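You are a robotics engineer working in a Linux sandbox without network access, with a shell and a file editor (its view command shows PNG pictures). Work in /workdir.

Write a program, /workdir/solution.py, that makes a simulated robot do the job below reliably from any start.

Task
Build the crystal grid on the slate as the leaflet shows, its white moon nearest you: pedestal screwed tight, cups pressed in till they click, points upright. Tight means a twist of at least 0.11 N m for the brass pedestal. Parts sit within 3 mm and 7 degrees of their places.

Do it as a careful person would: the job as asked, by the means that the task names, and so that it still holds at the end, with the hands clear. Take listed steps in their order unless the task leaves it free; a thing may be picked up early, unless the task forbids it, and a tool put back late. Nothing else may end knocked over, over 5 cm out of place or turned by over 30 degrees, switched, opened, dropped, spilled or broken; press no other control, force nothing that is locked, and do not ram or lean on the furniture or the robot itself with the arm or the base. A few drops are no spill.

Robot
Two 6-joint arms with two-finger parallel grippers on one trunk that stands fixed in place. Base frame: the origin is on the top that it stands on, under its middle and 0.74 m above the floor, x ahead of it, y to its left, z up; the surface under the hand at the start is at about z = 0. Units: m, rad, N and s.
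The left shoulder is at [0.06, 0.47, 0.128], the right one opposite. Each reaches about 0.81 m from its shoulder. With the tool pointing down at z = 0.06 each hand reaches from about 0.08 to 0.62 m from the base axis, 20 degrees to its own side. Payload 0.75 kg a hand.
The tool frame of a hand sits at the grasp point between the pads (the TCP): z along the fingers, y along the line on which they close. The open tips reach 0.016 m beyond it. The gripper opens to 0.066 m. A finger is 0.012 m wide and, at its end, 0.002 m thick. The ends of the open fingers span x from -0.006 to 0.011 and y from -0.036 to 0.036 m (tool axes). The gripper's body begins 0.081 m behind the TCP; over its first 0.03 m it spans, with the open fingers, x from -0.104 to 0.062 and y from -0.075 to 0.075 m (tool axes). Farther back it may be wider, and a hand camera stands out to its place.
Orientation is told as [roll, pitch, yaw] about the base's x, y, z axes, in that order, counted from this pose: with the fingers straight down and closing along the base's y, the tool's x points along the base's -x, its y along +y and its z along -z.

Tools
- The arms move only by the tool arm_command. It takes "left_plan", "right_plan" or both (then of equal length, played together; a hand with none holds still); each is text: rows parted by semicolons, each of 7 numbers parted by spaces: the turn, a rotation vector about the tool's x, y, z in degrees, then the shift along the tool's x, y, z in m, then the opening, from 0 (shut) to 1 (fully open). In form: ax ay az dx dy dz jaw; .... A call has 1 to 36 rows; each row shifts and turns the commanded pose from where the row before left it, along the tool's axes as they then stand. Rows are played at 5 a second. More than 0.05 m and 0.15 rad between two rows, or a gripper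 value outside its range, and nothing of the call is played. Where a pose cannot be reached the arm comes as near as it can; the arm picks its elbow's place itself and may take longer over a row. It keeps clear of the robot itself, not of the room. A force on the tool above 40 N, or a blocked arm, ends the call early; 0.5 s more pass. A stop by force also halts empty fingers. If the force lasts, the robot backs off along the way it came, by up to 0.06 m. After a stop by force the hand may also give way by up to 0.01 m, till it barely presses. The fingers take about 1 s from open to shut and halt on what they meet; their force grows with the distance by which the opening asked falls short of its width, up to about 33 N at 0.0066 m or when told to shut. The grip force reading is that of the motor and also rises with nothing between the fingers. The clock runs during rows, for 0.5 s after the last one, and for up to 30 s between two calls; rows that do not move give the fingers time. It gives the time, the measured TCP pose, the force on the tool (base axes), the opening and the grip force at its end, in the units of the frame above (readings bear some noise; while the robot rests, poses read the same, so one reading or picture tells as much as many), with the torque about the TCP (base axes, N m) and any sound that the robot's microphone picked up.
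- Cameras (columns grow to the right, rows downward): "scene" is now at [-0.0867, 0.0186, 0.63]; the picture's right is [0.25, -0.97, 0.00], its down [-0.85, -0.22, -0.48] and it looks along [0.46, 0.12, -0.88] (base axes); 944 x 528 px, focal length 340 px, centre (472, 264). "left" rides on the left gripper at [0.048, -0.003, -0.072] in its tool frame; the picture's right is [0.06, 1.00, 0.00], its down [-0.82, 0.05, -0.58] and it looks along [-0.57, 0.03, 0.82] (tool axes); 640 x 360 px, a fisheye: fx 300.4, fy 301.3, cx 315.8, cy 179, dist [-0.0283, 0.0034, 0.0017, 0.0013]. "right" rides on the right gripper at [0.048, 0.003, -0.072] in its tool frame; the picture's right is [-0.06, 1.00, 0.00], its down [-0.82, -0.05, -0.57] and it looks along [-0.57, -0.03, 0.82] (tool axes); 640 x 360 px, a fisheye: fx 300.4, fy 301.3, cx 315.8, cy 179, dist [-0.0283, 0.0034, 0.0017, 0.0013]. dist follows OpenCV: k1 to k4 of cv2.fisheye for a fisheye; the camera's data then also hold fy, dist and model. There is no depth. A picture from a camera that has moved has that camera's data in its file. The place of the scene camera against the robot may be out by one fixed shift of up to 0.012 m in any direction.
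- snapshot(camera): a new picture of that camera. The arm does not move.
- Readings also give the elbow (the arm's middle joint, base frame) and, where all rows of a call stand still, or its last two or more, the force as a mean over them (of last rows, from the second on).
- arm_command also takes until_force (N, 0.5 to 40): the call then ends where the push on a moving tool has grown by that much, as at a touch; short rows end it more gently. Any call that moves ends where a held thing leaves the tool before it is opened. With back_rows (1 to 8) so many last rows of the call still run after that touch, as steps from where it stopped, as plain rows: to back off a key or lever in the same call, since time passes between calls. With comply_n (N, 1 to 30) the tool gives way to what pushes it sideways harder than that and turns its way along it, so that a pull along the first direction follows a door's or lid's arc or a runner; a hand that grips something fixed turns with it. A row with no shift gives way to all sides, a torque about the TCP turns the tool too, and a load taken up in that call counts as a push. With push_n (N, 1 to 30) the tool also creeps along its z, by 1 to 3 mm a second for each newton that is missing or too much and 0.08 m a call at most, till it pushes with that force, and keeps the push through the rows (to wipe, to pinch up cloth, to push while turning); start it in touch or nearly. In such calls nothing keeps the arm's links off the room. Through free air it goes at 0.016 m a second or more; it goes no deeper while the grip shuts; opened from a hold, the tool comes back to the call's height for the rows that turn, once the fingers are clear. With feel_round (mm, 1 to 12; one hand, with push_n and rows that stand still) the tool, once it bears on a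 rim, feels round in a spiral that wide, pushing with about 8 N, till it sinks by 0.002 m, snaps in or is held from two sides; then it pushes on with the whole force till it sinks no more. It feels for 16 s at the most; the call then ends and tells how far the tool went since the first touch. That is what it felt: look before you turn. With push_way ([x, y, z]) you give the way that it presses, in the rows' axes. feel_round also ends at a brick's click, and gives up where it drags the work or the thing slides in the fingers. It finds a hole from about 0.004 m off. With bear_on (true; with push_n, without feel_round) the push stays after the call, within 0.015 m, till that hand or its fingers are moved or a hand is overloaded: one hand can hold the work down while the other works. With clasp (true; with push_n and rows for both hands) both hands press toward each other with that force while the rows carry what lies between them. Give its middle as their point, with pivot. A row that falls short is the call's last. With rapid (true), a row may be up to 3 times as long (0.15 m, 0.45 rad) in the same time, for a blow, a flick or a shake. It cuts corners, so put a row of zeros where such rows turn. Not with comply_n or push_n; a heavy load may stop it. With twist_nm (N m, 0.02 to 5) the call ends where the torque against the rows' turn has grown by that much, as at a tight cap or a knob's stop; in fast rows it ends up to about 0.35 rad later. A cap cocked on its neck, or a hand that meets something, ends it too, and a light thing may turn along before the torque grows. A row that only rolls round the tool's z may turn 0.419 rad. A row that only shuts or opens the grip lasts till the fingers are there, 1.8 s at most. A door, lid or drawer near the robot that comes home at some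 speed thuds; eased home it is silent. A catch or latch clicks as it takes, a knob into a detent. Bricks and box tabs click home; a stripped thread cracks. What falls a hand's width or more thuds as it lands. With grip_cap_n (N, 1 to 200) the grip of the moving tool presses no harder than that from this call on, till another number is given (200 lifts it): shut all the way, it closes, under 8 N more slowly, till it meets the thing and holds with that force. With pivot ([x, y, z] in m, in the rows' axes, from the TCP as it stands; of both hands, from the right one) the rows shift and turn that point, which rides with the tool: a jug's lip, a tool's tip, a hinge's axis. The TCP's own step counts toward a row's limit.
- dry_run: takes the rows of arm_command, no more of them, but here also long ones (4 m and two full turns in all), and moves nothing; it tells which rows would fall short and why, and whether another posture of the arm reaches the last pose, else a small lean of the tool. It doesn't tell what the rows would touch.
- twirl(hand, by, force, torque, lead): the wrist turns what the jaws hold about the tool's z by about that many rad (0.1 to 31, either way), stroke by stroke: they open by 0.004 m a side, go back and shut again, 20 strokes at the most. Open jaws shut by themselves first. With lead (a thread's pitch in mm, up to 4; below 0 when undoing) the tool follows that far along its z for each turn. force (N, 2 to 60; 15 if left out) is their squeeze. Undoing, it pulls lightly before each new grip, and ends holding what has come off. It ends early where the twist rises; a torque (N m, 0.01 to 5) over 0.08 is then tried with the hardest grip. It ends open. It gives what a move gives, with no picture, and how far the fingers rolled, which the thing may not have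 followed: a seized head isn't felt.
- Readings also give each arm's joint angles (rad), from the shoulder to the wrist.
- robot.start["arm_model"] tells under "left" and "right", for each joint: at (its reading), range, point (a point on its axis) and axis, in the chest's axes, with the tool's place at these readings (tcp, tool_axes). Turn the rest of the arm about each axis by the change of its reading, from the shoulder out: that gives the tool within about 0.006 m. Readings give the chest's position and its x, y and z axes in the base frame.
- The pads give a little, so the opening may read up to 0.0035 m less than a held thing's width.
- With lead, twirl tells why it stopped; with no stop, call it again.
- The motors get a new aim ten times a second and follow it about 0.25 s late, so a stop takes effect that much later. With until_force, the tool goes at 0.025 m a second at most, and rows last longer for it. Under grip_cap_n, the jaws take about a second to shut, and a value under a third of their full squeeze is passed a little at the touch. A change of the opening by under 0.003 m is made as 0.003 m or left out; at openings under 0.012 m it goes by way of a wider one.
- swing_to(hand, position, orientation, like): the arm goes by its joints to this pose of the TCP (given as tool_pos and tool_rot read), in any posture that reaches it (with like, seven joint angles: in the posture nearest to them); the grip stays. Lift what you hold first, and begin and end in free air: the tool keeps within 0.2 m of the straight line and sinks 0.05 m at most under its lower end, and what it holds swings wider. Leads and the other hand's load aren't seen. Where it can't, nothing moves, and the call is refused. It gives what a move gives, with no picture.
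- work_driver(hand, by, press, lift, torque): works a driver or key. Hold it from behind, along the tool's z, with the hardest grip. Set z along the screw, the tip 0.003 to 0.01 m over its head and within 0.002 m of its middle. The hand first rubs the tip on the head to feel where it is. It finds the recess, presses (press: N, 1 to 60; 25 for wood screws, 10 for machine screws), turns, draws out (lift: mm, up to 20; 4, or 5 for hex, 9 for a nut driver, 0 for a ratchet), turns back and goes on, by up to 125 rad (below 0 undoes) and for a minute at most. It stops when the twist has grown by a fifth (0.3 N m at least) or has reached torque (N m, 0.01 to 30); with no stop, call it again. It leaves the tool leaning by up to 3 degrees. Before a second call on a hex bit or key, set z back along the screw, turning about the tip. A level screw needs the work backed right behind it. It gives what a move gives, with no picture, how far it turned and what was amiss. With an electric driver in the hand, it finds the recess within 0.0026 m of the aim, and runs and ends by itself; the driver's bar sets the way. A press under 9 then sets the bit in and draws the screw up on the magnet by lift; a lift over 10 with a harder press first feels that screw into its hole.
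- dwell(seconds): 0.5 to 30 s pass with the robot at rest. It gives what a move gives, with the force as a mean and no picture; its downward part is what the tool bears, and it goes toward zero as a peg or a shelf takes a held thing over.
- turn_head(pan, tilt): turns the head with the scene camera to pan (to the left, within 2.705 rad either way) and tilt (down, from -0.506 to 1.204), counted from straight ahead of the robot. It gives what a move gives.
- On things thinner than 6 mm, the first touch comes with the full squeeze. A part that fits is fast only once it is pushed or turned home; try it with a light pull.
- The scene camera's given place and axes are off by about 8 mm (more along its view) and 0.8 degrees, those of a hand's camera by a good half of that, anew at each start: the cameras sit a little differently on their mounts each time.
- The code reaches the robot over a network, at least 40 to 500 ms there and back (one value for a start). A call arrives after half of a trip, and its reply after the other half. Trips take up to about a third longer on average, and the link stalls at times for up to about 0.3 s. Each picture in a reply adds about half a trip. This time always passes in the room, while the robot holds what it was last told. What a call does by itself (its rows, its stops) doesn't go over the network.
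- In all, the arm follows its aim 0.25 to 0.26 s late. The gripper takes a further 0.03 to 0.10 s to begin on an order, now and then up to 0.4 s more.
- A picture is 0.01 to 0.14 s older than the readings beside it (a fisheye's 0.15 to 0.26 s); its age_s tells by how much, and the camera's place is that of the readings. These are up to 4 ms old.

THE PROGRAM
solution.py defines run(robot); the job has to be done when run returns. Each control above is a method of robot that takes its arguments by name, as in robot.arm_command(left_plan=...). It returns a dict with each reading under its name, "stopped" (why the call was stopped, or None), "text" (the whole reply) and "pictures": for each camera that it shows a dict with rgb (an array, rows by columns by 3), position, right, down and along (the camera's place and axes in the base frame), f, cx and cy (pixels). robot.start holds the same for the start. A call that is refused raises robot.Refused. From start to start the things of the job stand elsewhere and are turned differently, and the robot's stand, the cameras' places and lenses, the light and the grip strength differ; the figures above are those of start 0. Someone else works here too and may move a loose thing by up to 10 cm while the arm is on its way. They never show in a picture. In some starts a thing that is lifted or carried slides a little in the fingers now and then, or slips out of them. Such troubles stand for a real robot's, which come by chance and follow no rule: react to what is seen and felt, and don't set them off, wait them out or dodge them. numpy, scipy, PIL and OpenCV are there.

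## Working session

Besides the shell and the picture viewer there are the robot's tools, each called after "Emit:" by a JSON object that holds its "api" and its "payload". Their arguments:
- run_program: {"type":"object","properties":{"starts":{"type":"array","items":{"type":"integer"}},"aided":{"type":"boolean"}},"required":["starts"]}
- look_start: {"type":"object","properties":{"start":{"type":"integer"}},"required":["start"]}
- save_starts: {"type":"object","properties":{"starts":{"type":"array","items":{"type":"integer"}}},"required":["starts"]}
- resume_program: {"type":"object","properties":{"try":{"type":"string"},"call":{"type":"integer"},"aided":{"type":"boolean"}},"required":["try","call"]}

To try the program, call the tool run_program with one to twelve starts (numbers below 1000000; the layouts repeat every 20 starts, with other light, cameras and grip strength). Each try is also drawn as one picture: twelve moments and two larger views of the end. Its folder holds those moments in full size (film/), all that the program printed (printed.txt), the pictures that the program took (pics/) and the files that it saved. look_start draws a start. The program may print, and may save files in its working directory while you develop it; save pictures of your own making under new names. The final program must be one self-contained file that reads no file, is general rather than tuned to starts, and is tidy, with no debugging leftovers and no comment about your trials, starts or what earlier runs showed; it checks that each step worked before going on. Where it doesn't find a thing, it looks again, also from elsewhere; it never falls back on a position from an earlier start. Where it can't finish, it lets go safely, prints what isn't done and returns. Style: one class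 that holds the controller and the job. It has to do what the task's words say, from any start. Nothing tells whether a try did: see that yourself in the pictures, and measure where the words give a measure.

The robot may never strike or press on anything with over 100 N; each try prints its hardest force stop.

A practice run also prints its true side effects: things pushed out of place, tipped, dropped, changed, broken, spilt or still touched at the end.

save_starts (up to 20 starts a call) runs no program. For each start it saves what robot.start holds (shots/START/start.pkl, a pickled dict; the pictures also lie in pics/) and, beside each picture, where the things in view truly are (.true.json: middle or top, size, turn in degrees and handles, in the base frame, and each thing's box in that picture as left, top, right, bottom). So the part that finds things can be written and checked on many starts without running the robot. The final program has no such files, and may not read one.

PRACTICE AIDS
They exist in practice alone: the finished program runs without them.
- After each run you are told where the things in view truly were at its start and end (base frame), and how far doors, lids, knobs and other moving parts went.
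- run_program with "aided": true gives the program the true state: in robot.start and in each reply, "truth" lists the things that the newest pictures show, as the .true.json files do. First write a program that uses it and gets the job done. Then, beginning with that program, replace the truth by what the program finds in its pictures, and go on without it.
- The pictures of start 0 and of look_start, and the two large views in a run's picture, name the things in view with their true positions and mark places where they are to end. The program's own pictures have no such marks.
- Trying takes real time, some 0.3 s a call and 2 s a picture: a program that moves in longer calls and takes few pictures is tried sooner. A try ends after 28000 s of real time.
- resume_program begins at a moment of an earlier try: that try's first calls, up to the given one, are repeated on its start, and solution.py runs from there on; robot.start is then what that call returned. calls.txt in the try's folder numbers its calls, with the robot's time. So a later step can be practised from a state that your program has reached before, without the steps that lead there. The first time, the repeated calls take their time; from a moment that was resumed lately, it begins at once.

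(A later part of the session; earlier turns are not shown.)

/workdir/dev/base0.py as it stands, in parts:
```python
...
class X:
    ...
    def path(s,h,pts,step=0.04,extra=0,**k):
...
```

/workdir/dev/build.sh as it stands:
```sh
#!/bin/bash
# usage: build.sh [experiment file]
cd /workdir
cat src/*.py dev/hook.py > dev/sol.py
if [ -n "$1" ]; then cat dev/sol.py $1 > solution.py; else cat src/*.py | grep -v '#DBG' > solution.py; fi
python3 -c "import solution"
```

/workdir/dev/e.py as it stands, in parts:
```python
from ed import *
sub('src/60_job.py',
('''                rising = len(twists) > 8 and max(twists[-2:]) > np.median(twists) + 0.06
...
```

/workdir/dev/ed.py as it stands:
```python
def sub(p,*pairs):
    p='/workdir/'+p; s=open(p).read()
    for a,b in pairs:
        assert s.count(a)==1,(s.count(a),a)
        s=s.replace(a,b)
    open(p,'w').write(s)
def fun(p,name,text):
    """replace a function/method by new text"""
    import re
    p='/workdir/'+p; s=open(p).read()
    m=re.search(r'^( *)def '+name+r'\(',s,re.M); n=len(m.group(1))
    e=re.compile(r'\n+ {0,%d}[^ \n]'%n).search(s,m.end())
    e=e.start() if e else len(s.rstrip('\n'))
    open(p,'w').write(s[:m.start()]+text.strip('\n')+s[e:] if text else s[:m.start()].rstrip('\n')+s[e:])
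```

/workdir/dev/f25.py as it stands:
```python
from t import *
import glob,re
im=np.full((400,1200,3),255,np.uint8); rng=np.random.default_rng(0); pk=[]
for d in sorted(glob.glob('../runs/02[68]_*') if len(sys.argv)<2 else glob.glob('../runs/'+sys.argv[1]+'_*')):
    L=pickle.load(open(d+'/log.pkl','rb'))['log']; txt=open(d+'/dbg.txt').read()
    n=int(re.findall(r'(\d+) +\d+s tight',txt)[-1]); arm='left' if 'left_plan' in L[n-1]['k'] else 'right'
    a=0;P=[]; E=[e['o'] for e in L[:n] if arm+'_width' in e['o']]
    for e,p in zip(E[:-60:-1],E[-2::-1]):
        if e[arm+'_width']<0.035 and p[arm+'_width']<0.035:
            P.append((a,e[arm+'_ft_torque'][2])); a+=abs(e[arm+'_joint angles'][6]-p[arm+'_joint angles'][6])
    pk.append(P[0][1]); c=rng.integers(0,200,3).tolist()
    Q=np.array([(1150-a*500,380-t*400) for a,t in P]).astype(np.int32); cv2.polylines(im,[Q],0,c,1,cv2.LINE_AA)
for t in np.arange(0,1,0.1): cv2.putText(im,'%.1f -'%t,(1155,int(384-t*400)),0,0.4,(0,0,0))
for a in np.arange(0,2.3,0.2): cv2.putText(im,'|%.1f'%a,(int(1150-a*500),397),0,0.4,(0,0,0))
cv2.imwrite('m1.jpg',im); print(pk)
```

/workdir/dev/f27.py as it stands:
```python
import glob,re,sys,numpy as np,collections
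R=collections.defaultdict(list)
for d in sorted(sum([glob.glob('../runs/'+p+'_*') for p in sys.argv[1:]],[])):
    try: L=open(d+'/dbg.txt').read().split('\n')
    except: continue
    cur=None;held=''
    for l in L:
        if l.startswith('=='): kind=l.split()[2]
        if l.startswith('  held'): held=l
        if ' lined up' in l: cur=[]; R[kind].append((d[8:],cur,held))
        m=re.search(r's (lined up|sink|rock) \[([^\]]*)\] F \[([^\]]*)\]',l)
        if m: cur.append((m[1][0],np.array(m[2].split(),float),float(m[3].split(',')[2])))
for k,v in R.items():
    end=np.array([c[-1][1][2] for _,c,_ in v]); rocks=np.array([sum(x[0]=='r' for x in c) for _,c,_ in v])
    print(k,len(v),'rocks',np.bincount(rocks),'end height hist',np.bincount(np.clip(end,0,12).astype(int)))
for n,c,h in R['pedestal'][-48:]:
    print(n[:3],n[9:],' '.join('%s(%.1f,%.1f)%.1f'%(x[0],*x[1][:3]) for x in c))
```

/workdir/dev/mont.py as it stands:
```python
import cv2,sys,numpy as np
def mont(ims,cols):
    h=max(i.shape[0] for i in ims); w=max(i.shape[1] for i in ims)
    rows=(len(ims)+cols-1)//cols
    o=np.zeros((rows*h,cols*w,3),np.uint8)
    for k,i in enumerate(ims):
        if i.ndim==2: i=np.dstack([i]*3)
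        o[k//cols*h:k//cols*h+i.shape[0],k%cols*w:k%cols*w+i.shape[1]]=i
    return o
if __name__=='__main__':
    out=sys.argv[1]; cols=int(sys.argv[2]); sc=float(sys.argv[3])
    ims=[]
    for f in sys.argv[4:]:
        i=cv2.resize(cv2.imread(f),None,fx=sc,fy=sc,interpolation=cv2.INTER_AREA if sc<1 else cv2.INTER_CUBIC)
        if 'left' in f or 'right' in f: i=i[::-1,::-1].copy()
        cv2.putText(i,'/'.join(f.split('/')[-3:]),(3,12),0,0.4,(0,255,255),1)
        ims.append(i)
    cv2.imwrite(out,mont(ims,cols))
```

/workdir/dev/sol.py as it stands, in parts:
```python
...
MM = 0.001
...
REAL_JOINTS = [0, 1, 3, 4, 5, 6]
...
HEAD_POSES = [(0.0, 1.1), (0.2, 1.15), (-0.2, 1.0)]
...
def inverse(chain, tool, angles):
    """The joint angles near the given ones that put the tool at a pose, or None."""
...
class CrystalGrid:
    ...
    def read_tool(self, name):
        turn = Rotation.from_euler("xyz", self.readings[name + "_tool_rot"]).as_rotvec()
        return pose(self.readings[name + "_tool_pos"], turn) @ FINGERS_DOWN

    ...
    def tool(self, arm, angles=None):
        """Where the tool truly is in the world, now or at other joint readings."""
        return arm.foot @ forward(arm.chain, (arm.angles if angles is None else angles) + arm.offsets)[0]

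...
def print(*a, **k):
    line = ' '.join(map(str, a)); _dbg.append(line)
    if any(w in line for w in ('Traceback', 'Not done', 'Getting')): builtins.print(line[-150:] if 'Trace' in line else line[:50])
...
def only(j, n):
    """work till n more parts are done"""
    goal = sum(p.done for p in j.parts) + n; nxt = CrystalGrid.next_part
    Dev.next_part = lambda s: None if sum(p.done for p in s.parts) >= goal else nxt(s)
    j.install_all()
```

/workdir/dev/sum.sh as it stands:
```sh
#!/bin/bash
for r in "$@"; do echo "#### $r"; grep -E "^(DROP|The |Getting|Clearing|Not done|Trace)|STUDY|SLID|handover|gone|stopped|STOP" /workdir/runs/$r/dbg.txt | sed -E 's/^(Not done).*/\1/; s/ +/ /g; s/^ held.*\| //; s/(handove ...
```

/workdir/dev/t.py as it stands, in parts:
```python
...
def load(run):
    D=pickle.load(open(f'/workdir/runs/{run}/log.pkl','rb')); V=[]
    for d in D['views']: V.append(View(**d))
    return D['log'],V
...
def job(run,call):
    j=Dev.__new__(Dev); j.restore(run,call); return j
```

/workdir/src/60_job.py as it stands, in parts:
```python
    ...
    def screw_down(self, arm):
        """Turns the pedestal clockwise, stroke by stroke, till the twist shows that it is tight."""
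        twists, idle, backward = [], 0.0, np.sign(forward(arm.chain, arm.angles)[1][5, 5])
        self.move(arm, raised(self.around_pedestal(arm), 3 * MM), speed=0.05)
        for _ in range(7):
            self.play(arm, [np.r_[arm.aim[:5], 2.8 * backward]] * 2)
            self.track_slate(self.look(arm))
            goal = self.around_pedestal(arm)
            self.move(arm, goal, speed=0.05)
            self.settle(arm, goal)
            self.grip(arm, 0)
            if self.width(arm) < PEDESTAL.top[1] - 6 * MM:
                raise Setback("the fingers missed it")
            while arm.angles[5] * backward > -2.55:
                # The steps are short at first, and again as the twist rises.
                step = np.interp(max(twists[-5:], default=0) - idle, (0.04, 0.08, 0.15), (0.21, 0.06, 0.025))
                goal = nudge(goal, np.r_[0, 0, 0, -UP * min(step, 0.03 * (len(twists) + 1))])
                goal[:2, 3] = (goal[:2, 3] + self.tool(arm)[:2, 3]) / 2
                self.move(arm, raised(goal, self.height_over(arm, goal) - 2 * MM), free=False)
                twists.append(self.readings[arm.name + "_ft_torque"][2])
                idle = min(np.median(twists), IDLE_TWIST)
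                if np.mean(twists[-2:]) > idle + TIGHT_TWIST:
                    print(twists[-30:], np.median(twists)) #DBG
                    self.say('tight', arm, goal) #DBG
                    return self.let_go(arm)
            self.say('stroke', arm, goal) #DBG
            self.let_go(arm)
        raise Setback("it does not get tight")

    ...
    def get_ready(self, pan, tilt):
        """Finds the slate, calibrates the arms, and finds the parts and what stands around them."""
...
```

Emit:
{"api": "run_program", "payload": {"starts": [201,204,10,14,1,2,3,4,5,6], "aided": true}}

```text
start 201: the program ran to its end; ended at 376 s after 232 calls; force stops 0; side effects: none; picture: runs/033_start201/film.png
truly, at the start (base frame, m): amethyst ball middle [0.323, -0.23, 0.036], turned 90.0 degrees; red stone ball middle [0.176, -0.265, 0.03], turned 90.0 degrees; milky quartz point middle [0.118, 0.34, 0.039], turned 98.0 degrees; orange stone ball middle [0.176, 0.265, 0.03], turned 90.0 degrees; pink calcite point middle [0.183, 0.34, 0.039], turned 115.0 degrees; yellow stone ball middle [0.108, -0.265, 0.03], turned 90.0 degrees; milky quartz point middle [0.248, 0.34, 0.039], turned 132.0 degrees; green stone ball middle [0.108, 0.265, 0.03], turned 90.0 degrees; pink calcite point middle [0.118, -0.34, 0.039], turned 149.0 degrees; teal stone ball middle [0.244, -0.265, 0.03], turned 90.0 degrees; milky quartz point middle [0.183, -0.34, 0.039], turned 166.0 degrees; blue stone ball middle [0.244, 0.265, 0.03], turned 90.0 degrees; pink calcite point middle [0.248, -0.34, 0.039], turned -177.0 degrees; brass pedestal middle [0.323, 0.23, 0.037], turned 90.0 degrees; brass cup middle [0.118, 0.195, 0.025], turned 90.0 degrees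; brass cup middle [0.178, 0.195, 0.025], turned 90.0 degrees
truly, at the end (base frame, m): amethyst ball middle [0.323, -0.23, 0.036], turned 90.0 degrees; red stone ball middle [0.176, -0.265, 0.03], turned 90.0 degrees; milky quartz point middle [0.118, 0.34, 0.039], turned 98.0 degrees; orange stone ball middle [0.176, 0.265, 0.03], turned 90.0 degrees; pink calcite point middle [0.183, 0.34, 0.039], turned 115.0 degrees; yellow stone ball middle [0.108, -0.265, 0.03], turned 90.0 degrees; milky quartz point middle [0.248, 0.34, 0.039], turned 132.0 degrees; green stone ball middle [0.108, 0.265, 0.03], turned 90.0 degrees; pink calcite point middle [0.118, -0.34, 0.039], turned 149.0 degrees; teal stone ball middle [0.244, -0.265, 0.03], turned 90.0 degrees; milky quartz point middle [0.183, -0.34, 0.039], turned 166.0 degrees; blue stone ball middle [0.244, 0.265, 0.03], turned 90.0 degrees; pink calcite point middle [0.248, -0.34, 0.039], turned -177.0 degrees; brass pedestal middle [0.218, 0.001, 0.053], turned 4.0 degrees; brass cup middle [0.118, 0.195, 0.025], turned 90.0 degrees; brass cup middle [0.178, 0.195, 0.025], turned 90.0 degrees

start 204: the program ran to its end; ended at 314 s after 234 calls; force stops 0; side effects: none; picture: runs/033_start204/film.png
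truly, at the start (base frame, m): amethyst ball middle [0.323, -0.23, 0.036], turned 90.0 degrees; red stone ball middle [0.176, -0.265, 0.03], turned 90.0 degrees; milky quartz point middle [0.118, 0.34, 0.039], turned 98.0 degrees; orange stone ball middle [0.176, 0.265, 0.03], turned 90.0 degrees; pink calcite point middle [0.183, 0.34, 0.039], turned 115.0 degrees; yellow stone ball middle [0.108, -0.265, 0.03], turned 90.0 degrees; milky quartz point middle [0.248, 0.34, 0.039], turned 132.0 degrees; green stone ball middle [0.108, 0.265, 0.03], turned 90.0 degrees; pink calcite point middle [0.118, -0.34, 0.039], turned 149.0 degrees; teal stone ball middle [0.244, -0.265, 0.03], turned 90.0 degrees; milky quartz point middle [0.183, -0.34, 0.039], turned 166.0 degrees; blue stone ball middle [0.244, 0.265, 0.03], turned 90.0 degrees; pink calcite point middle [0.248, -0.34, 0.039], turned -177.0 degrees; brass pedestal middle [0.323, 0.23, 0.037], turned 90.0 degrees; brass cup middle [0.118, 0.195, 0.025], turned 90.0 degrees; brass cup middle [0.178, 0.195, 0.025], turned 90.0 degrees
truly, at the end (base frame, m): amethyst ball middle [0.323, -0.23, 0.036], turned 90.0 degrees; red stone ball middle [0.176, -0.265, 0.03], turned 90.0 degrees; milky quartz point middle [0.118, 0.34, 0.039], turned 98.0 degrees; orange stone ball middle [0.176, 0.265, 0.03], turned 90.0 degrees; pink calcite point middle [0.183, 0.34, 0.039], turned 115.0 degrees; yellow stone ball middle [0.108, -0.265, 0.03], turned 90.0 degrees; milky quartz point middle [0.248, 0.34, 0.039], turned 132.0 degrees; green stone ball middle [0.108, 0.265, 0.03], turned 90.0 degrees; pink calcite point middle [0.118, -0.34, 0.039], turned 149.0 degrees; teal stone ball middle [0.244, -0.265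, 0.03], turned 90.0 degrees; milky quartz point middle [0.183, -0.34, 0.039], turned 166.0 degrees; blue stone ball middle [0.244, 0.265, 0.03], turned 90.0 degrees; pink calcite point middle [0.248, -0.34, 0.039], turned -177.0 degrees; brass pedestal middle [0.218, 0.0, 0.053], turned 55.0 degrees; brass cup middle [0.118, 0.195, 0.025], turned 90.0 degrees; brass cup middle [0.178, 0.195, 0.025], turned 90.0 degrees

start 10: the program ran to its end; ended at 263 s after 193 calls; force stops 0; side effects: none; picture: runs/033_start10/film.png
truly, at the start (base frame, m): amethyst ball middle [0.323, -0.23, 0.036], turned 90.0 degrees; red stone ball middle [0.176, -0.265, 0.03], turned 90.0 degrees; milky quartz point middle [0.118, 0.34, 0.039], turned 98.0 degrees; orange stone ball middle [0.176, 0.265, 0.03], turned 90.0 degrees; pink calcite point middle [0.183, 0.34, 0.039], turned 115.0 degrees; yellow stone ball middle [0.108, -0.265, 0.03], turned 90.0 degrees; milky quartz point middle [0.248, 0.34, 0.039], turned 132.0 degrees; green stone ball middle [0.108, 0.265, 0.03], turned 90.0 degrees; pink calcite point middle [0.118, -0.34, 0.039], turned 149.0 degrees; teal stone ball middle [0.244, -0.265, 0.03], turned 90.0 degrees; milky quartz point middle [0.183, -0.34, 0.039], turned 166.0 degrees; blue stone ball middle [0.244, 0.265, 0.03], turned 90.0 degrees; pink calcite point middle [0.248, -0.34, 0.039], turned -177.0 degrees; brass pedestal middle [0.323, 0.23, 0.037], turned 90.0 degrees; brass cup middle [0.118, 0.195, 0.025], turned 90.0 degrees; brass cup middle [0.178, 0.195, 0.025], turned 90.0 degrees
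truly, at the end (base frame, m): amethyst ball middle [0.323, -0.23, 0.036], turned 90.0 degrees; red stone ball middle [0.176, -0.265, 0.03], turned 90.0 degrees; milky quartz point middle [0.118, 0.34, 0.039], turned 98.0 degrees; orange stone ball middle [0.176, 0.265, 0.03], turned 90.0 degrees; pink calcite point middle [0.183, 0.34, 0.039], turned 115.0 degrees; yellow stone ball middle [0.108, -0.265, 0.03], turned 90.0 degrees; milky quartz point middle [0.248, 0.34, 0.039], turned 132.0 degrees; green stone ball middle [0.108, 0.265, 0.03], turned 90.0 degrees; pink calcite point middle [0.118, -0.34, 0.039], turned 149.0 degrees; teal stone ball middle [0.244, -0.265, 0.03], turned 90.0 degrees; milky quartz point middle [0.183, -0.34, 0.039], turned 166.0 degrees; blue stone ball middle [0.244, 0.265, 0.03], turned 90.0 degrees; pink calcite point middle [0.248, -0.34, 0.039], turned -177.0 degrees; brass pedestal middle [0.218, -0.001, 0.053], turned 69.0 degrees; brass cup middle [0.118, 0.195, 0.025], turned 90.0 degrees; brass cup middle [0.178, 0.195, 0.025], turned 90.0 degrees

start 14: the program ran to its end; ended at 320 s after 212 calls; force stops 0; side effects: none; picture: runs/033_start14/film.png
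truly, at the start (base frame, m): amethyst ball middle [0.323, -0.23, 0.036], turned 90.0 degrees; red stone ball middle [0.176, -0.265, 0.03], turned 90.0 degrees; milky quartz point middle [0.118, 0.34, 0.039], turned 98.0 degrees; orange stone ball middle [0.176, 0.265, 0.03], turned 90.0 degrees; pink calcite point middle [0.183, 0.34, 0.039], turned 115.0 degrees; yellow stone ball middle [0.108, -0.265, 0.03], turned 90.0 degrees; milky quartz point middle [0.248, 0.34, 0.039], turned 132.0 degrees; green stone ball middle [0.108, 0.265, 0.03], turned 90.0 degrees; pink calcite point middle [0.118, -0.34, 0.039], turned 149.0 degrees; teal stone ball middle [0.244, -0.265, 0.03], turned 90.0 degrees; milky quartz point middle [0.183, -0.34, 0.039], turned 166.0 degrees; blue stone ball middle [0.244, 0.265, 0.03], turned 90.0 degrees; pink calcite point middle [0.248, -0.34, 0.039], turned -177.0 degrees; brass pedestal middle [0.323, 0.23, 0.037], turned 90.0 degrees; brass cup middle [0.118, 0.195, 0.025], turned 90.0 degrees; brass cup middle [0.178, 0.195, 0.025], turned 90.0 degrees
truly, at the end (base frame, m): amethyst ball middle [0.323, -0.231, 0.036], turned 90.0 degrees; red stone ball middle [0.176, -0.266, 0.03], turned 90.0 degrees; milky quartz point middle [0.118, 0.339, 0.039], turned 98.0 degrees; orange stone ball middle [0.176, 0.264, 0.03], turned 90.0 degrees; pink calcite point middle [0.183, 0.339, 0.039], turned 115.0 degrees; yellow stone ball middle [0.108, -0.266, 0.03], turned 90.0 degrees; milky quartz point middle [0.248, 0.339, 0.039], turned 132.0 degrees; green stone ball middle [0.108, 0.264, 0.03], turned 90.0 degrees; pink calcite point middle [0.118, -0.341, 0.039], turned 149.0 degrees; teal stone ball middle [0.244, -0.266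, 0.03], turned 90.0 degrees; milky quartz point middle [0.183, -0.341, 0.039], turned 166.0 degrees; blue stone ball middle [0.244, 0.264, 0.03], turned 90.0 degrees; pink calcite point middle [0.248, -0.341, 0.039], turned -177.0 degrees; brass pedestal middle [0.218, -0.002, 0.053], turned 60.0 degrees; brass cup middle [0.118, 0.194, 0.025], turned 90.0 degrees; brass cup middle [0.178, 0.194, 0.025], turned 90.0 degrees

start 1: the program ran to its end; ended at 261 s after 207 calls; force stops 0; side effects: none; picture: runs/033_start1/film.png
truly, at the start (base frame, m): amethyst ball middle [0.323, -0.23, 0.036], turned 90.0 degrees; red stone ball middle [0.176, -0.265, 0.03], turned 90.0 degrees; milky quartz point middle [0.118, 0.34, 0.039], turned 98.0 degrees; orange stone ball middle [0.176, 0.265, 0.03], turned 90.0 degrees; pink calcite point middle [0.183, 0.34, 0.039], turned 115.0 degrees; yellow stone ball middle [0.108, -0.265, 0.03], turned 90.0 degrees; milky quartz point middle [0.248, 0.34, 0.039], turned 132.0 degrees; green stone ball middle [0.108, 0.265, 0.03], turned 90.0 degrees; pink calcite point middle [0.118, -0.34, 0.039], turned 149.0 degrees; teal stone ball middle [0.244, -0.265, 0.03], turned 90.0 degrees; milky quartz point middle [0.183, -0.34, 0.039], turned 166.0 degrees; blue stone ball middle [0.244, 0.265, 0.03], turned 90.0 degrees; pink calcite point middle [0.248, -0.34, 0.039], turned -177.0 degrees; brass pedestal middle [0.323, 0.23, 0.037], turned 90.0 degrees; brass cup middle [0.118, 0.195, 0.025], turned 90.0 degrees; brass cup middle [0.178, 0.195, 0.025], turned 90.0 degrees
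truly, at the end (base frame, m): amethyst ball middle [0.323, -0.23, 0.036], turned 90.0 degrees; red stone ball middle [0.176, -0.265, 0.03], turned 90.0 degrees; milky quartz point middle [0.118, 0.34, 0.039], turned 98.0 degrees; orange stone ball middle [0.176, 0.265, 0.03], turned 90.0 degrees; pink calcite point middle [0.183, 0.34, 0.039], turned 115.0 degrees; yellow stone ball middle [0.108, -0.265, 0.03], turned 90.0 degrees; milky quartz point middle [0.248, 0.34, 0.039], turned 132.0 degrees; green stone ball middle [0.108, 0.265, 0.03], turned 90.0 degrees; pink calcite point middle [0.118, -0.34, 0.039], turned 149.0 degrees; teal stone ball middle [0.244, -0.265, 0.03], turned 90.0 degrees; milky quartz point middle [0.183, -0.34, 0.039], turned 166.0 degrees; blue stone ball middle [0.244, 0.265, 0.03], turned 90.0 degrees; pink calcite point middle [0.248, -0.34, 0.039], turned -177.0 degrees; brass pedestal middle [0.218, -0.001, 0.053], turned 63.0 degrees; brass cup middle [0.118, 0.195, 0.025], turned 90.0 degrees; brass cup middle [0.178, 0.195, 0.025], turned 90.0 degrees

start 2: the program ran to its end; ended at 380 s after 247 calls; force stops 0; side effects: none; picture: runs/033_start2/film.png
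truly, at the start (base frame, m): amethyst ball middle [0.323, -0.23, 0.036], turned 90.0 degrees; red stone ball middle [0.176, -0.265, 0.03], turned 90.0 degrees; milky quartz point middle [0.118, 0.34, 0.039], turned 98.0 degrees; orange stone ball middle [0.176, 0.265, 0.03], turned 90.0 degrees; pink calcite point middle [0.183, 0.34, 0.039], turned 115.0 degrees; yellow stone ball middle [0.108, -0.265, 0.03], turned 90.0 degrees; milky quartz point middle [0.248, 0.34, 0.039], turned 132.0 degrees; green stone ball middle [0.108, 0.265, 0.03], turned 90.0 degrees; pink calcite point middle [0.118, -0.34, 0.039], turned 149.0 degrees; teal stone ball middle [0.244, -0.265, 0.03], turned 90.0 degrees; milky quartz point middle [0.183, -0.34, 0.039], turned 166.0 degrees; blue stone ball middle [0.244, 0.265, 0.03], turned 90.0 degrees; pink calcite point middle [0.248, -0.34, 0.039], turned -177.0 degrees; brass pedestal middle [0.323, 0.23, 0.037], turned 90.0 degrees; brass cup middle [0.118, 0.195, 0.025], turned 90.0 degrees; brass cup middle [0.178, 0.195, 0.025], turned 90.0 degrees
truly, at the end (base frame, m): amethyst ball middle [0.323, -0.23, 0.036], turned 90.0 degrees; red stone ball middle [0.176, -0.265, 0.03], turned 90.0 degrees; milky quartz point middle [0.118, 0.34, 0.039], turned 98.0 degrees; orange stone ball middle [0.176, 0.265, 0.03], turned 90.0 degrees; pink calcite point middle [0.183, 0.34, 0.039], turned 115.0 degrees; yellow stone ball middle [0.108, -0.265, 0.03], turned 90.0 degrees; milky quartz point middle [0.248, 0.34, 0.039], turned 132.0 degrees; green stone ball middle [0.108, 0.265, 0.03], turned 90.0 degrees; pink calcite point middle [0.118, -0.34, 0.039], turned 149.0 degrees; teal stone ball middle [0.244, -0.265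, 0.03], turned 90.0 degrees; milky quartz point middle [0.183, -0.34, 0.039], turned 166.0 degrees; blue stone ball middle [0.244, 0.265, 0.03], turned 90.0 degrees; pink calcite point middle [0.248, -0.34, 0.039], turned -177.0 degrees; brass pedestal middle [0.218, 0.001, 0.053], turned 158.0 degrees; brass cup middle [0.118, 0.195, 0.025], turned 90.0 degrees; brass cup middle [0.178, 0.195, 0.025], turned 90.0 degrees

start 3: the program ran to its end; ended at 298 s after 218 calls; force stops 0; side effects: none; picture: runs/033_start3/film.png
truly, at the start (base frame, m): amethyst ball middle [0.323, -0.23, 0.036], turned 90.0 degrees; red stone ball middle [0.176, -0.265, 0.03], turned 90.0 degrees; milky quartz point middle [0.118, 0.34, 0.039], turned 98.0 degrees; orange stone ball middle [0.176, 0.265, 0.03], turned 90.0 degrees; pink calcite point middle [0.183, 0.34, 0.039], turned 115.0 degrees; yellow stone ball middle [0.108, -0.265, 0.03], turned 90.0 degrees; milky quartz point middle [0.248, 0.34, 0.039], turned 132.0 degrees; green stone ball middle [0.108, 0.265, 0.03], turned 90.0 degrees; pink calcite point middle [0.118, -0.34, 0.039], turned 149.0 degrees; teal stone ball middle [0.244, -0.265, 0.03], turned 90.0 degrees; milky quartz point middle [0.183, -0.34, 0.039], turned 166.0 degrees; blue stone ball middle [0.244, 0.265, 0.03], turned 90.0 degrees; pink calcite point middle [0.248, -0.34, 0.039], turned -177.0 degrees; brass pedestal middle [0.323, 0.23, 0.037], turned 90.0 degrees; brass cup middle [0.118, 0.195, 0.025], turned 90.0 degrees; brass cup middle [0.178, 0.195, 0.025], turned 90.0 degrees
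truly, at the end (base frame, m): amethyst ball middle [0.323, -0.23, 0.036], turned 90.0 degrees; red stone ball middle [0.176, -0.265, 0.03], turned 90.0 degrees; milky quartz point middle [0.118, 0.34, 0.039], turned 98.0 degrees; orange stone ball middle [0.176, 0.265, 0.03], turned 90.0 degrees; pink calcite point middle [0.183, 0.34, 0.039], turned 115.0 degrees; yellow stone ball middle [0.108, -0.265, 0.03], turned 90.0 degrees; milky quartz point middle [0.248, 0.34, 0.039], turned 132.0 degrees; green stone ball middle [0.108, 0.265, 0.03], turned 90.0 degrees; pink calcite point middle [0.118, -0.34, 0.039], turned 149.0 degrees; teal stone ball middle [0.244, -0.265, 0.03], turned 90.0 degrees; milky quartz point middle [0.183, -0.34, 0.039], turned 166.0 degrees; blue stone ball middle [0.244, 0.265, 0.03], turned 90.0 degrees; pink calcite point middle [0.248, -0.34, 0.039], turned -177.0 degrees; brass pedestal middle [0.218, -0.001, 0.053], turned 55.0 degrees; brass cup middle [0.118, 0.195, 0.025], turned 90.0 degrees; brass cup middle [0.178, 0.195, 0.025], turned 90.0 degrees

start 4: the program ran to its end; ended at 254 s after 197 calls; force stops 0; side effects: none; picture: runs/033_start4/film.png
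truly, at the start (base frame, m): amethyst ball middle [0.323, -0.23, 0.036], turned 90.0 degrees; red stone ball middle [0.176, -0.265, 0.03], turned 90.0 degrees; milky quartz point middle [0.118, 0.34, 0.039], turned 98.0 degrees; orange stone ball middle [0.176, 0.265, 0.03], turned 90.0 degrees; pink calcite point middle [0.183, 0.34, 0.039], turned 115.0 degrees; yellow stone ball middle [0.108, -0.265, 0.03], turned 90.0 degrees; milky quartz point middle [0.248, 0.34, 0.039], turned 132.0 degrees; green stone ball middle [0.108, 0.265, 0.03], turned 90.0 degrees; pink calcite point middle [0.118, -0.34, 0.039], turned 149.0 degrees; teal stone ball middle [0.244, -0.265, 0.03], turned 90.0 degrees; milky quartz point middle [0.183, -0.34, 0.039], turned 166.0 degrees; blue stone ball middle [0.244, 0.265, 0.03], turned 90.0 degrees; pink calcite point middle [0.248, -0.34, 0.039], turned -177.0 degrees; brass pedestal middle [0.323, 0.23, 0.037], turned 90.0 degrees; brass cup middle [0.118, 0.195, 0.025], turned 90.0 degrees; brass cup middle [0.178, 0.195, 0.025], turned 90.0 degrees
truly, at the end (base frame, m): amethyst ball middle [0.323, -0.23, 0.036], turned 90.0 degrees; red stone ball middle [0.176, -0.265, 0.03], turned 90.0 degrees; milky quartz point middle [0.118, 0.34, 0.039], turned 98.0 degrees; orange stone ball middle [0.176, 0.265, 0.03], turned 90.0 degrees; pink calcite point middle [0.183, 0.34, 0.039], turned 115.0 degrees; yellow stone ball middle [0.108, -0.265, 0.03], turned 90.0 degrees; milky quartz point middle [0.248, 0.34, 0.039], turned 132.0 degrees; green stone ball middle [0.108, 0.265, 0.03], turned 90.0 degrees; pink calcite point middle [0.118, -0.34, 0.039], turned 149.0 degrees; teal stone ball middle [0.244, -0.265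, 0.03], turned 90.0 degrees; milky quartz point middle [0.183, -0.34, 0.039], turned 166.0 degrees; blue stone ball middle [0.244, 0.265, 0.03], turned 90.0 degrees; pink calcite point middle [0.248, -0.34, 0.039], turned -177.0 degrees; brass pedestal middle [0.218, -0.001, 0.053], turned 64.0 degrees; brass cup middle [0.118, 0.195, 0.025], turned 90.0 degrees; brass cup middle [0.178, 0.195, 0.025], turned 90.0 degrees

start 5: the program ran to its end; ended at 354 s after 210 calls; force stops 0; side effects: none; picture: runs/033_start5/film.png
truly, at the start (base frame, m): amethyst ball middle [0.323, -0.23, 0.036], turned 90.0 degrees; red stone ball middle [0.176, -0.265, 0.03], turned 90.0 degrees; milky quartz point middle [0.118, 0.34, 0.039], turned 98.0 degrees; orange stone ball middle [0.176, 0.265, 0.03], turned 90.0 degrees; pink calcite point middle [0.183, 0.34, 0.039], turned 115.0 degrees; yellow stone ball middle [0.108, -0.265, 0.03], turned 90.0 degrees; milky quartz point middle [0.248, 0.34, 0.039], turned 132.0 degrees; green stone ball middle [0.108, 0.265, 0.03], turned 90.0 degrees; pink calcite point middle [0.118, -0.34, 0.039], turned 149.0 degrees; teal stone ball middle [0.244, -0.265, 0.03], turned 90.0 degrees; milky quartz point middle [0.183, -0.34, 0.039], turned 166.0 degrees; blue stone ball middle [0.244, 0.265, 0.03], turned 90.0 degrees; pink calcite point middle [0.248, -0.34, 0.039], turned -177.0 degrees; brass pedestal middle [0.323, 0.23, 0.037], turned 90.0 degrees; brass cup middle [0.118, 0.195, 0.025], turned 90.0 degrees; brass cup middle [0.178, 0.195, 0.025], turned 90.0 degrees
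truly, at the end (base frame, m): amethyst ball middle [0.323, -0.23, 0.036], turned 90.0 degrees; red stone ball middle [0.176, -0.265, 0.03], turned 90.0 degrees; milky quartz point middle [0.118, 0.34, 0.039], turned 98.0 degrees; orange stone ball middle [0.176, 0.265, 0.03], turned 90.0 degrees; pink calcite point middle [0.183, 0.34, 0.039], turned 115.0 degrees; yellow stone ball middle [0.108, -0.265, 0.03], turned 90.0 degrees; milky quartz point middle [0.248, 0.34, 0.039], turned 132.0 degrees; green stone ball middle [0.108, 0.265, 0.03], turned 90.0 degrees; pink calcite point middle [0.118, -0.34, 0.039], turned 149.0 degrees; teal stone ball middle [0.244, -0.265, 0.03], turned 90.0 degrees; milky quartz point middle [0.183, -0.34, 0.039], turned 166.0 degrees; blue stone ball middle [0.244, 0.265, 0.03], turned 90.0 degrees; pink calcite point middle [0.248, -0.34, 0.039], turned -177.0 degrees; brass pedestal middle [0.218, -0.001, 0.053], turned 56.0 degrees; brass cup middle [0.118, 0.195, 0.025], turned 90.0 degrees; brass cup middle [0.178, 0.195, 0.025], turned 90.0 degrees

start 6: the program ran to its end; ended at 321 s after 216 calls; force stops 0; side effects: none; picture: runs/033_start6/film.png
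truly, at the start (base frame, m): amethyst ball middle [0.323, -0.23, 0.036], turned 90.0 degrees; red stone ball middle [0.176, -0.265, 0.03], turned 90.0 degrees; milky quartz point middle [0.118, 0.34, 0.039], turned 98.0 degrees; orange stone ball middle [0.176, 0.265, 0.03], turned 90.0 degrees; pink calcite point middle [0.183, 0.34, 0.039], turned 115.0 degrees; yellow stone ball middle [0.108, -0.265, 0.03], turned 90.0 degrees; milky quartz point middle [0.248, 0.34, 0.039], turned 132.0 degrees; green stone ball middle [0.108, 0.265, 0.03], turned 90.0 degrees; pink calcite point middle [0.118, -0.34, 0.039], turned 149.0 degrees; teal stone ball middle [0.244, -0.265, 0.03], turned 90.0 degrees; milky quartz point middle [0.183, -0.34, 0.039], turned 166.0 degrees; blue stone ball middle [0.244, 0.265, 0.03], turned 90.0 degrees; pink calcite point middle [0.248, -0.34, 0.039], turned -177.0 degrees; brass pedestal middle [0.323, 0.23, 0.037], turned 90.0 degrees; brass cup middle [0.118, 0.195, 0.025], turned 90.0 degrees; brass cup middle [0.178, 0.195, 0.025], turned 90.0 degrees
truly, at the end (base frame, m): amethyst ball middle [0.323, -0.23, 0.036], turned 90.0 degrees; red stone ball middle [0.176, -0.265, 0.03], turned 90.0 degrees; milky quartz point middle [0.118, 0.34, 0.039], turned 98.0 degrees; orange stone ball middle [0.176, 0.265, 0.03], turned 90.0 degrees; pink calcite point middle [0.183, 0.34, 0.039], turned 115.0 degrees; yellow stone ball middle [0.108, -0.265, 0.03], turned 90.0 degrees; milky quartz point middle [0.248, 0.34, 0.039], turned 132.0 degrees; green stone ball middle [0.108, 0.265, 0.03], turned 90.0 degrees; pink calcite point middle [0.118, -0.34, 0.039], turned 149.0 degrees; teal stone ball middle [0.244, -0.265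, 0.03], turned 90.0 degrees; milky quartz point middle [0.183, -0.34, 0.039], turned 166.0 degrees; blue stone ball middle [0.244, 0.265, 0.03], turned 90.0 degrees; pink calcite point middle [0.248, -0.34, 0.039], turned -177.0 degrees; brass pedestal middle [0.218, -0.001, 0.053], turned 56.0 degrees; brass cup middle [0.118, 0.195, 0.025], turned 90.0 degrees; brass cup middle [0.178, 0.195, 0.025], turned 90.0 degrees
```

```bash
cd /workdir/dev && ./sum.sh $(cd ../runs; ls -d 033_*); python3 f27.py 033; grep -h "  held" ../runs/033_*/dbg.txt; python3 f25.py 033; grep -h -E "stroke|tight" ../runs/033_*/dbg.txt | awk '{print $(NF-1)}' | tr '\n' ' '
```

```text
#### 033_start1
#### 033_start10
#### 033_start14
#### 033_start2
DROP brass pedestal 0.86 46
The brass pedestal: it slipped out of the left hand.
 STUDY brass pedestal [20.6 44.9 14.8] tilt 86 0.56 0.73
 handover cost 0.00 pitch 96 0
#### 033_start201
DROP brass pedestal 0.64 46
The brass pedestal: it slipped out of the left hand.
 STUDY brass pedestal [28.2 41.3 14.3] tilt 89 0.48 0.50
 handover cost 0.00 pitch 91 0
#### 033_start204
DROP brass pedestal 0.68 49
The brass pedestal: it slipped out of the left hand.
 STUDY brass pedestal [36.5 45.2 27.2] tilt 0 0.71 0.81
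#### 033_start3
DROP brass pedestal 0.80 47
The brass pedestal: it slipped out of the left hand.
 STUDY brass pedestal [22.7 25.4 27.4] tilt 0 0.68 0.79
#### 033_start4
#### 033_start5
DROP brass pedestal 0.64 47
The brass pedestal: it slipped out of the left hand.
 STUDY brass pedestal [58.7 70. 27.4] tilt 0 0.75 0.76
#### 033_start6
DROP brass pedestal 0.55 47
The brass pedestal: it slipped out of the left hand.
 STUDY brass pedestal [65.3 85.4 27.2] tilt 0 0.71 0.79
pedestal 10 rocks [7 2 1] end height hist [0 0 1 3 2 4]
033 1 l(0.4,-0.2)11.4 s(0.3,-0.9)8.1 s(0.2,-0.5)5.1
033 10 l(0.4,-0.3)11.8 s(0.7,-1.1)9.5 s(0.0,-0.9)7.0 s(0.5,-0.9)4.0
033 14 l(-0.7,0.0)11.7 s(-0.2,-0.6)8.0 s(-0.2,-0.4)7.4 r(-0.1,-0.4)6.4 s(-0.1,0.1)3.1
033 2 l(1.1,0.2)14.0 s(0.4,1.0)12.8 s(0.3,0.8)11.6 s(0.4,1.3)10.8 r(-0.2,-0.8)9.5 s(0.1,0.2)7.0 s(0.3,0.7)6.9 r(0.1,-0.1)5.2
033 201 l(0.0,-0.0)11.3 s(0.6,0.7)9.3 s(0.1,-0.4)4.7
033 204 l(0.1,-0.2)13.1 s(0.4,-1.1)11.6 s(0.2,-0.5)7.4 s(0.7,-0.8)5.4
033 3 l(0.1,-0.4)11.5 s(-0.0,-0.7)8.7 s(0.3,-0.4)7.1 s(0.0,-0.1)3.0
033 4 l(0.2,0.1)13.0 s(0.6,-0.8)10.7 s(0.5,-1.3)9.2 s(0.8,-1.5)8.1 s(-0.1,0.2)6.2 s(0.5,-1.0)6.3 r(-0.2,-0.5)5.3
033 5 l(0.1,-0.4)11.7 s(0.0,-0.7)7.8 s(0.1,-0.4)3.0
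033 6 l(0.3,0.2)13.0 s(0.5,-0.6)8.7 s(0.1,-0.5)5.7 s(-0.0,-0.2)2.8
  held [ -3.    0.  -28.5] -> [-0.5  0.2 -0.3 -0.2  0.6 -0. ] 0.70 w 32.0 
  held [ -1.    0.  -26.6] -> [-0.1  0.1 -0.1  0.2 -0.1 -0. ] 0.66 w 32.0 
  held [ -1.7   0.  -26.7] -> [-0.2  0.  -0.3  0.7  0.1  0. ] 0.55 w 31.9 
  held [-22.3   0.   -8.9] -> [-0.7 -0.1  1.  -0.   0.2  0.3] 0.57 w 27.4 
  held [-21.6  -0.1  -9.8] -> [-0.2  0.2  0.2  0.  -0.3 -0.1] 0.58 w 27.4 
  held [ -1.3   0.  -29. ] -> [-0.4  0.2  1.  -0.2 -0.  -0. ] 0.66 w 32.8 
  held [19.4  0.  -5.8] -> [-0.3 -0.2 -0.1  0.   0.7  0.2] 0.61 w 27.1 
  held [19.6 -0.2 -5.8] -> [ 0.3 -0.1 -0.4  0.  -0.1  0.2] 0.61 w 26.9 
  held [ -1.9   0.  -27.1] -> [-0.5  0.3  1.  -0.5  0.1  0. ] 0.58 w 32.9 
  held [ -2.    0.  -28.9] -> [-0.5 -0.  -0.3  0.2 -0.3  0. ] 0.66 w 32.9 
  held [ -1.   0. -27.] -> [-0.1  0.1  0.1  0.3 -0.4  0. ] 0.60 w 32.8 
  held [ -2.   0. -27.] -> [ 0.2  0.3 -0.1 -0.4 -0.5 -0. ] 0.66 w 32.2 
  held [ -1.7   0.  -28.1] -> [ 0.  -0.2  0.1  0.4  0.1 -0. ] 0.70 w 32.4 
  held [ -1.1   0.  -26.9] -> [-0.2  0.3 -0.2 -0.8 -0.2 -0. ] 0.63 w 32.3 
[0.3, 0.31, 0.35, 0.35, 0.28, 0.26, 0.32, 0.31, 0.25, 0.4]
32.0 33.1 32.0 32.0 32.8 32.8 32.0 32.8 32.8 32.2 32.2 32.5 32.0 32.8 32.6 32.0 32.4 32.9 32.2 32.9 32.5 32.2 32.2 32.9 32.8 32.4 32.8 32.0 32.9 32.2 32.9 32.5 31.9 32.0 33.0 32.0 33.0 32.0 33.0 32.0 
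```

```bash
cd /workdir; sed -n '/== brass ped/,$p' runs/033_start14/dbg.txt | cut -c1-150; cd dev; python3 - <<'E'
from t import *
j=job('033_start14',60); arm=j.arms['left']; L,V=load('033_start14')
for i,e in enumerate(L[55:210],56):
    o=e['o']
    if e['control']!='arm_command': continue
    j.readings.update(o); a=inverse(arm.chain,j.read_tool('left'),np.array(o['left_joint angles'])[REAL_JOINTS]); t=j.tool(arm,a)
    if i%3==0 or o['left_width']>0.04: print(i,t[:3,3]*1e3,'%.1f'%a[5],o['left_force'],'%.0f'%(o['left_width']*1e3))
E
```

```text
== brass pedestal 39
  choose 0.04 of 0.04 lean 0 yaw -7
  far  [ 0.9  0.3 -0.   0.1  0.2  0.1] 0.62 0.80
  choose 0.02 of 0.02 lean 0 yaw -2
  grip pitch 0 cost 0.00 
  near [-0.1 -0.1  0.2  0.1  0.  -0. ] 0.65
  46   106s at grasp [ 0.4 -0.1 -1.4 -0.  -0.1 -0.1] F [4.0, -3.7, -1.0] -0.02 w 51.9 0.0
  47   108s gripped [ 0.2 -0.1 -1.3 -0.  -0.1 -0.1] F [4.2, -2.6, 0.4] -0.02 w 31.9 33.2
  choose 0.02 of 0.02 lean 0 yaw -3
  held [ -1.7   0.  -26.7] -> [-0.2  0.  -0.3  0.7  0.1  0. ] 0.55 w 31.9 
  slate [ 0.2  0.  -0.  -0.1 -0.  -0. ] 2408
  57   125s lined up [-0.7  0.  11.7  0.2  0.   0.1] F [-1.2, -0.3, -3.0] 0.01 w 31.9 32.8
  58   126s sink [-0.2 -0.6  8.  -0.3 -0.1 -0.2] F [0.6, -1.7, 1.0] 0.02 w 31.9 32.8
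  59   127s sink [-0.2 -0.4  7.4 -0.4 -0.  -0.1] F [-0.9, 2.9, 4.1] -0.06 w 31.9 33.2
  60   130s rock [-0.1 -0.4  6.4 -0.2 -0.  -0.5] F [1.8, -4.5, -0.6] -0.07 w 31.9 32.9
  61   131s sink [-0.1  0.1  3.1 -0.3 -0.  -0.1] F [0.7, -0.4, 5.7] -0.08 w 31.9 33.1
  slate [-0.1 -0.1  0.  -0.1 -0.   0.1] 2760
 102   181s stroke [ 0.3  0.3 -1.9 -0.2 -0.   0.2] F [0.9, -4.3, 7.2] 0.14 w 32.8 33.3
  slate [-0.2 -0.6  0.3 -0.1  0.  -0.1] 2779
 134   222s stroke [-0.5  0.1 -0.6 -0.2 -0.1 -0.3] F [-1.6, 1.6, 5.2] 0.09 w 32.2 33.0
  slate [ 0.1 -0.9  0.3 -0.1  0.   0. ] 2763
 171   268s stroke [-0.1 -0.2 -0.1 -0.1  0.   0. ] F [-2.1, 5.4, 2.6] 0.1 w 32.2 32.6
  slate [ 0.2 -1.1  0.2 -0.1 -0.   0. ] 2788
[0.06, 0.05, 0.1, 0.09, 0.12, 0.08, 0.09, 0.08, 0.1, 0.12, 0.15, 0.18, 0.12, 0.07, 0.09, 0.09, 0.07, 0.19, 0.21, 0.15, 0.23, 0.26, 0.24, 0.26, 0.27, 0
 206   309s tight [ 0.1 -0.  -0.3 -0.2 -0.1  0.7] F [-0.7, 1.4, 5.8] 0.35 w 32.5 33.2
  slate [ 0.4 -1.4 -0.1  0.1 -0.  -0. ] 2849
  PUT [ 0.1 -0.1 -0.1  0.2  0.3 -0. ] 0.60 0.86
  slate [ 0.5 -1.7 -0.  -0.2  0.  -0.1] 1151
57 [-0.4 -1.5 65.5] -0.1 [-1.2, -0.3, -3.0] 32
60 [ 0.2 -2.  60.3] -0.1 [1.8, -4.5, -0.6] 32
63 [ 0.5 -1.5 56.9] -0.1 [-0.8, 2.1, 1.1] 47
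64 [ 1.  -0.6 60.7] -0.1 [-0.2, -0.8, -2.9] 47
65 [ 1.7 -1.6 63.9] 2.8 [0.5, -1.8, -1.8] 47
67 [ 0.9 -1.2 60.8] 2.8 [0.3, 0.0, 2.1] 47
68 [ 0.4 -1.  59. ] 2.8 [-0.3, 3.1, 0.8] 47
69 [-0.3  0.4 56.6] 2.8 [1.0, -1.5, 2.0] 47
72 [ 0.4  1.3 56. ] 2.7 [0.5, -0.2, 6.0] 33
75 [ 0.8  1.1 55.9] 2.3 [0.5, -2.5, 8.5] 33
78 [ 1.   0.6 55.8] 1.7 [-1.3, 3.3, 2.0] 33
81 [ 1.3  0.  55.7] 1.2 [-0.2, 0.5, 4.5] 33
84 [ 1.1 -1.  55.7] 0.6 [-1.6, 4.6, 1.9] 33
87 [ 0.7 -1.5 55.5] 0.0 [-1.1, 5.5, 2.1] 33
90 [-0.4 -1.8 55.3] -0.6 [-3.2, 4.5, 4.4] 33
93 [-1.1 -1.1 55.4] -1.2 [-2.4, 5.3, 5.1] 33
96 [-1.3 -0.7 55.5] -1.8 [-0.2, -3.0, 7.7] 33
99 [-1.4  0.  55.1] -2.2 [-0.3, -2.0, 9.6] 33
102 [-1.   0.4 55.1] -2.7 [0.9, -4.3, 7.2] 33
104 [-1.4  0.4 55. ] -2.7 [0.8, -1.2, 1.3] 48
105 [-1.8  2.  53.1] 2.8 [-0.8, 2.4, -0.4] 48
107 [-0.6 -0.8 57.4] 2.8 [-2.1, 6.0, -0.5] 48
108 [ 0.2 -0.9 57.3] 2.8 [-1.4, 3.2, 0.9] 32
111 [-0.  -0.8 57.2] 2.3 [-1.9, 2.9, 6.4] 32
114 [-0.2 -0.6 57. ] 1.6 [-1.8, 2.9, 6.0] 32
117 [-0.2 -0.4 57. ] 1.0 [-1.4, 1.9, 6.8] 32
120 [-0.1 -0.4 57.2] 0.4 [0.5, -0.1, 6.1] 32
123 [ 0.2 -0.3 57.1] -0.3 [0.1, 0.9, 6.7] 32
126 [ 0.7 -0.4 56.8] -0.9 [0.3, -0.6, 5.4] 32
129 [ 0.9 -0.6 56.7] -1.5 [-1.1, 2.4, 6.3] 32
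132 [ 0.9 -0.9 56.6] -2.2 [-0.8, 1.4, 5.9] 32
135 [ 0.4 -0.8 56.7] -2.6 [-1.8, 2.9, 3.7] 32
136 [ 1.3 -0.8 54.7] -2.6 [0.3, -2.3, 1.7] 47
137 [ 0.4 -0.1 54. ] 2.8 [0.0, -0.5, -0.1] 47
139 [ 1.  -0.1 55.7] 2.8 [-1.0, 2.7, -1.6] 47
140 [ 0.6  0.3 56.2] 2.8 [-1.4, 3.5, -1.9] 47
141 [ 0.5 -0.7 57. ] 2.8 [-0.4, 3.6, -1.3] 47
144 [-0.1 -1.3 57.9] 2.4 [-2.2, 5.7, 5.5] 32
147 [-0.4 -1.  57.8] 1.7 [-0.7, 2.0, 6.1] 32
150 [-0.6 -0.8 57.7] 1.1 [0.4, -0.2, 7.5] 32
153 [-0.4 -0.6 57.6] 0.7 [0.1, -1.8, 4.5] 32
156 [-0.3 -0.5 57.6] 0.4 [-0.2, -1.8, 2.6] 32
159 [ 0.3 -0.4 57.6] -0.2 [0.1, -1.3, 3.7] 32
162 [ 0.7 -0.5 57.5] -0.8 [-0.5, 1.8, 3.0] 32
165 [ 0.8 -0.9 57.3] -1.5 [0.5, 1.4, 3.5] 32
168 [ 0.8 -1.3 57.2] -2.1 [-0.9, 4.0, 2.0] 32
171 [ 0.7 -1.5 57.2] -2.6 [-2.1, 5.4, 2.6] 32
173 [ 1.5 -3.5 57. ] -2.6 [0.6, -2.3, 0.9] 47
174 [ 0.6 -2.7 56.6] 2.8 [-1.2, 1.8, 0.1] 47
176 [-0.3 -0.3 56.7] 2.8 [1.3, -3.3, -1.3] 47
177 [ 0.6 -0.6 56.6] 2.8 [1.0, -2.4, -1.7] 47
178 [ 0.6 -0.7 56.8] 2.8 [1.2, -2.2, -1.8] 47
180 [-0.2 -2.8 57.5] 2.6 [-0.6, 5.1, 2.9] 33
183 [-1.1 -2.5 57.3] 2.0 [-1.6, 6.5, 3.8] 33
186 [-1.5 -1.2 57.3] 1.4 [0.5, -3.1, 8.2] 33
189 [-1.5 -0.5 57.3] 0.9 [-2.3, 6.7, 1.8] 32
192 [-1.4 -0.4 57.3] 0.7 [-0.7, 4.7, 5.2] 32
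195 [-0.7  0.3 57.2] 0.4 [-2.1, 2.7, 6.9] 32
198 [-0.5  0.3 57.2] 0.3 [-1.4, 4.5, 3.7] 32
201 [-0.5  0.3 57.2] 0.2 [-1.0, 5.1, 3.3] 32
204 [-0.3  0.1 57. ] 0.1 [-0.9, 5.1, 3.2] 32
207 [-0.2  0.2 57. ] 0.1 [-2.0, 3.1, 0.9] 32
208 [-0.1 -0.2 57. ] 0.1 [-1.4, 2.4, 0.4] 48
209 [ -0.3   0.1 106.9] 0.1 [0.9, 0.4, -4.2] 48
```

```bash
cd /workdir && python3 - <<'E'
import sys; sys.path.insert(0,'dev')
from ed import *
sub('src/60_job.py',('''                goal[:2, 3] = (goal[:2, 3] + self.tool(arm)[:2, 3]) / 2
''','''                # Giving way sideways keeps the hand from dragging the slate.
                goal[:2, 3] += np.clip(self.readings[arm.name + "_force"][:2], -5, 5) * 0.15 * MM
'''))
E
cat > dev/x7.py <<'E'
def experiment(j):
    j.get_ready(*HEAD_POSES[0]); only(j,1)
E
dev/build.sh dev/x7.py; for r in runs/033_*; do echo $r $(grep -B1 PUT $r/dbg.txt | head -1); done
```

```text
runs/033_start1 slate [ 0.4 -0.6 0. -0.1 -0.1 0.1] 2967
runs/033_start10 slate [ 0.4 -0.6 0. -0.1 0. -0. ] 2956
runs/033_start14 slate [ 0.4 -1.4 -0.1 0.1 -0. -0. ] 2849
runs/033_start2 slate [ 0.4 0.9 -0.1 0. 0. -0.1] 2747
runs/033_start201 slate [ 0.3 1. -0.3 -0.1 0. -0.1] 2809
runs/033_start204 slate [ 0.2 -0.4 -0.1 -0. -0.1 -0. ] 3043
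runs/033_start3 slate [ 0.4 -0.5 0.1 -0. -0.1 -0. ] 3010
runs/033_start4 slate [ 0.8 -1. 0.2 -0.1 -0.1 0. ] 3069
runs/033_start5 slate [ 0.2 -1. -0.3 -0. -0.1 -0.1] 3065
runs/033_start6 slate [ 0. -0.8 -0.3 -0.1 -0. -0. ] 3086
```

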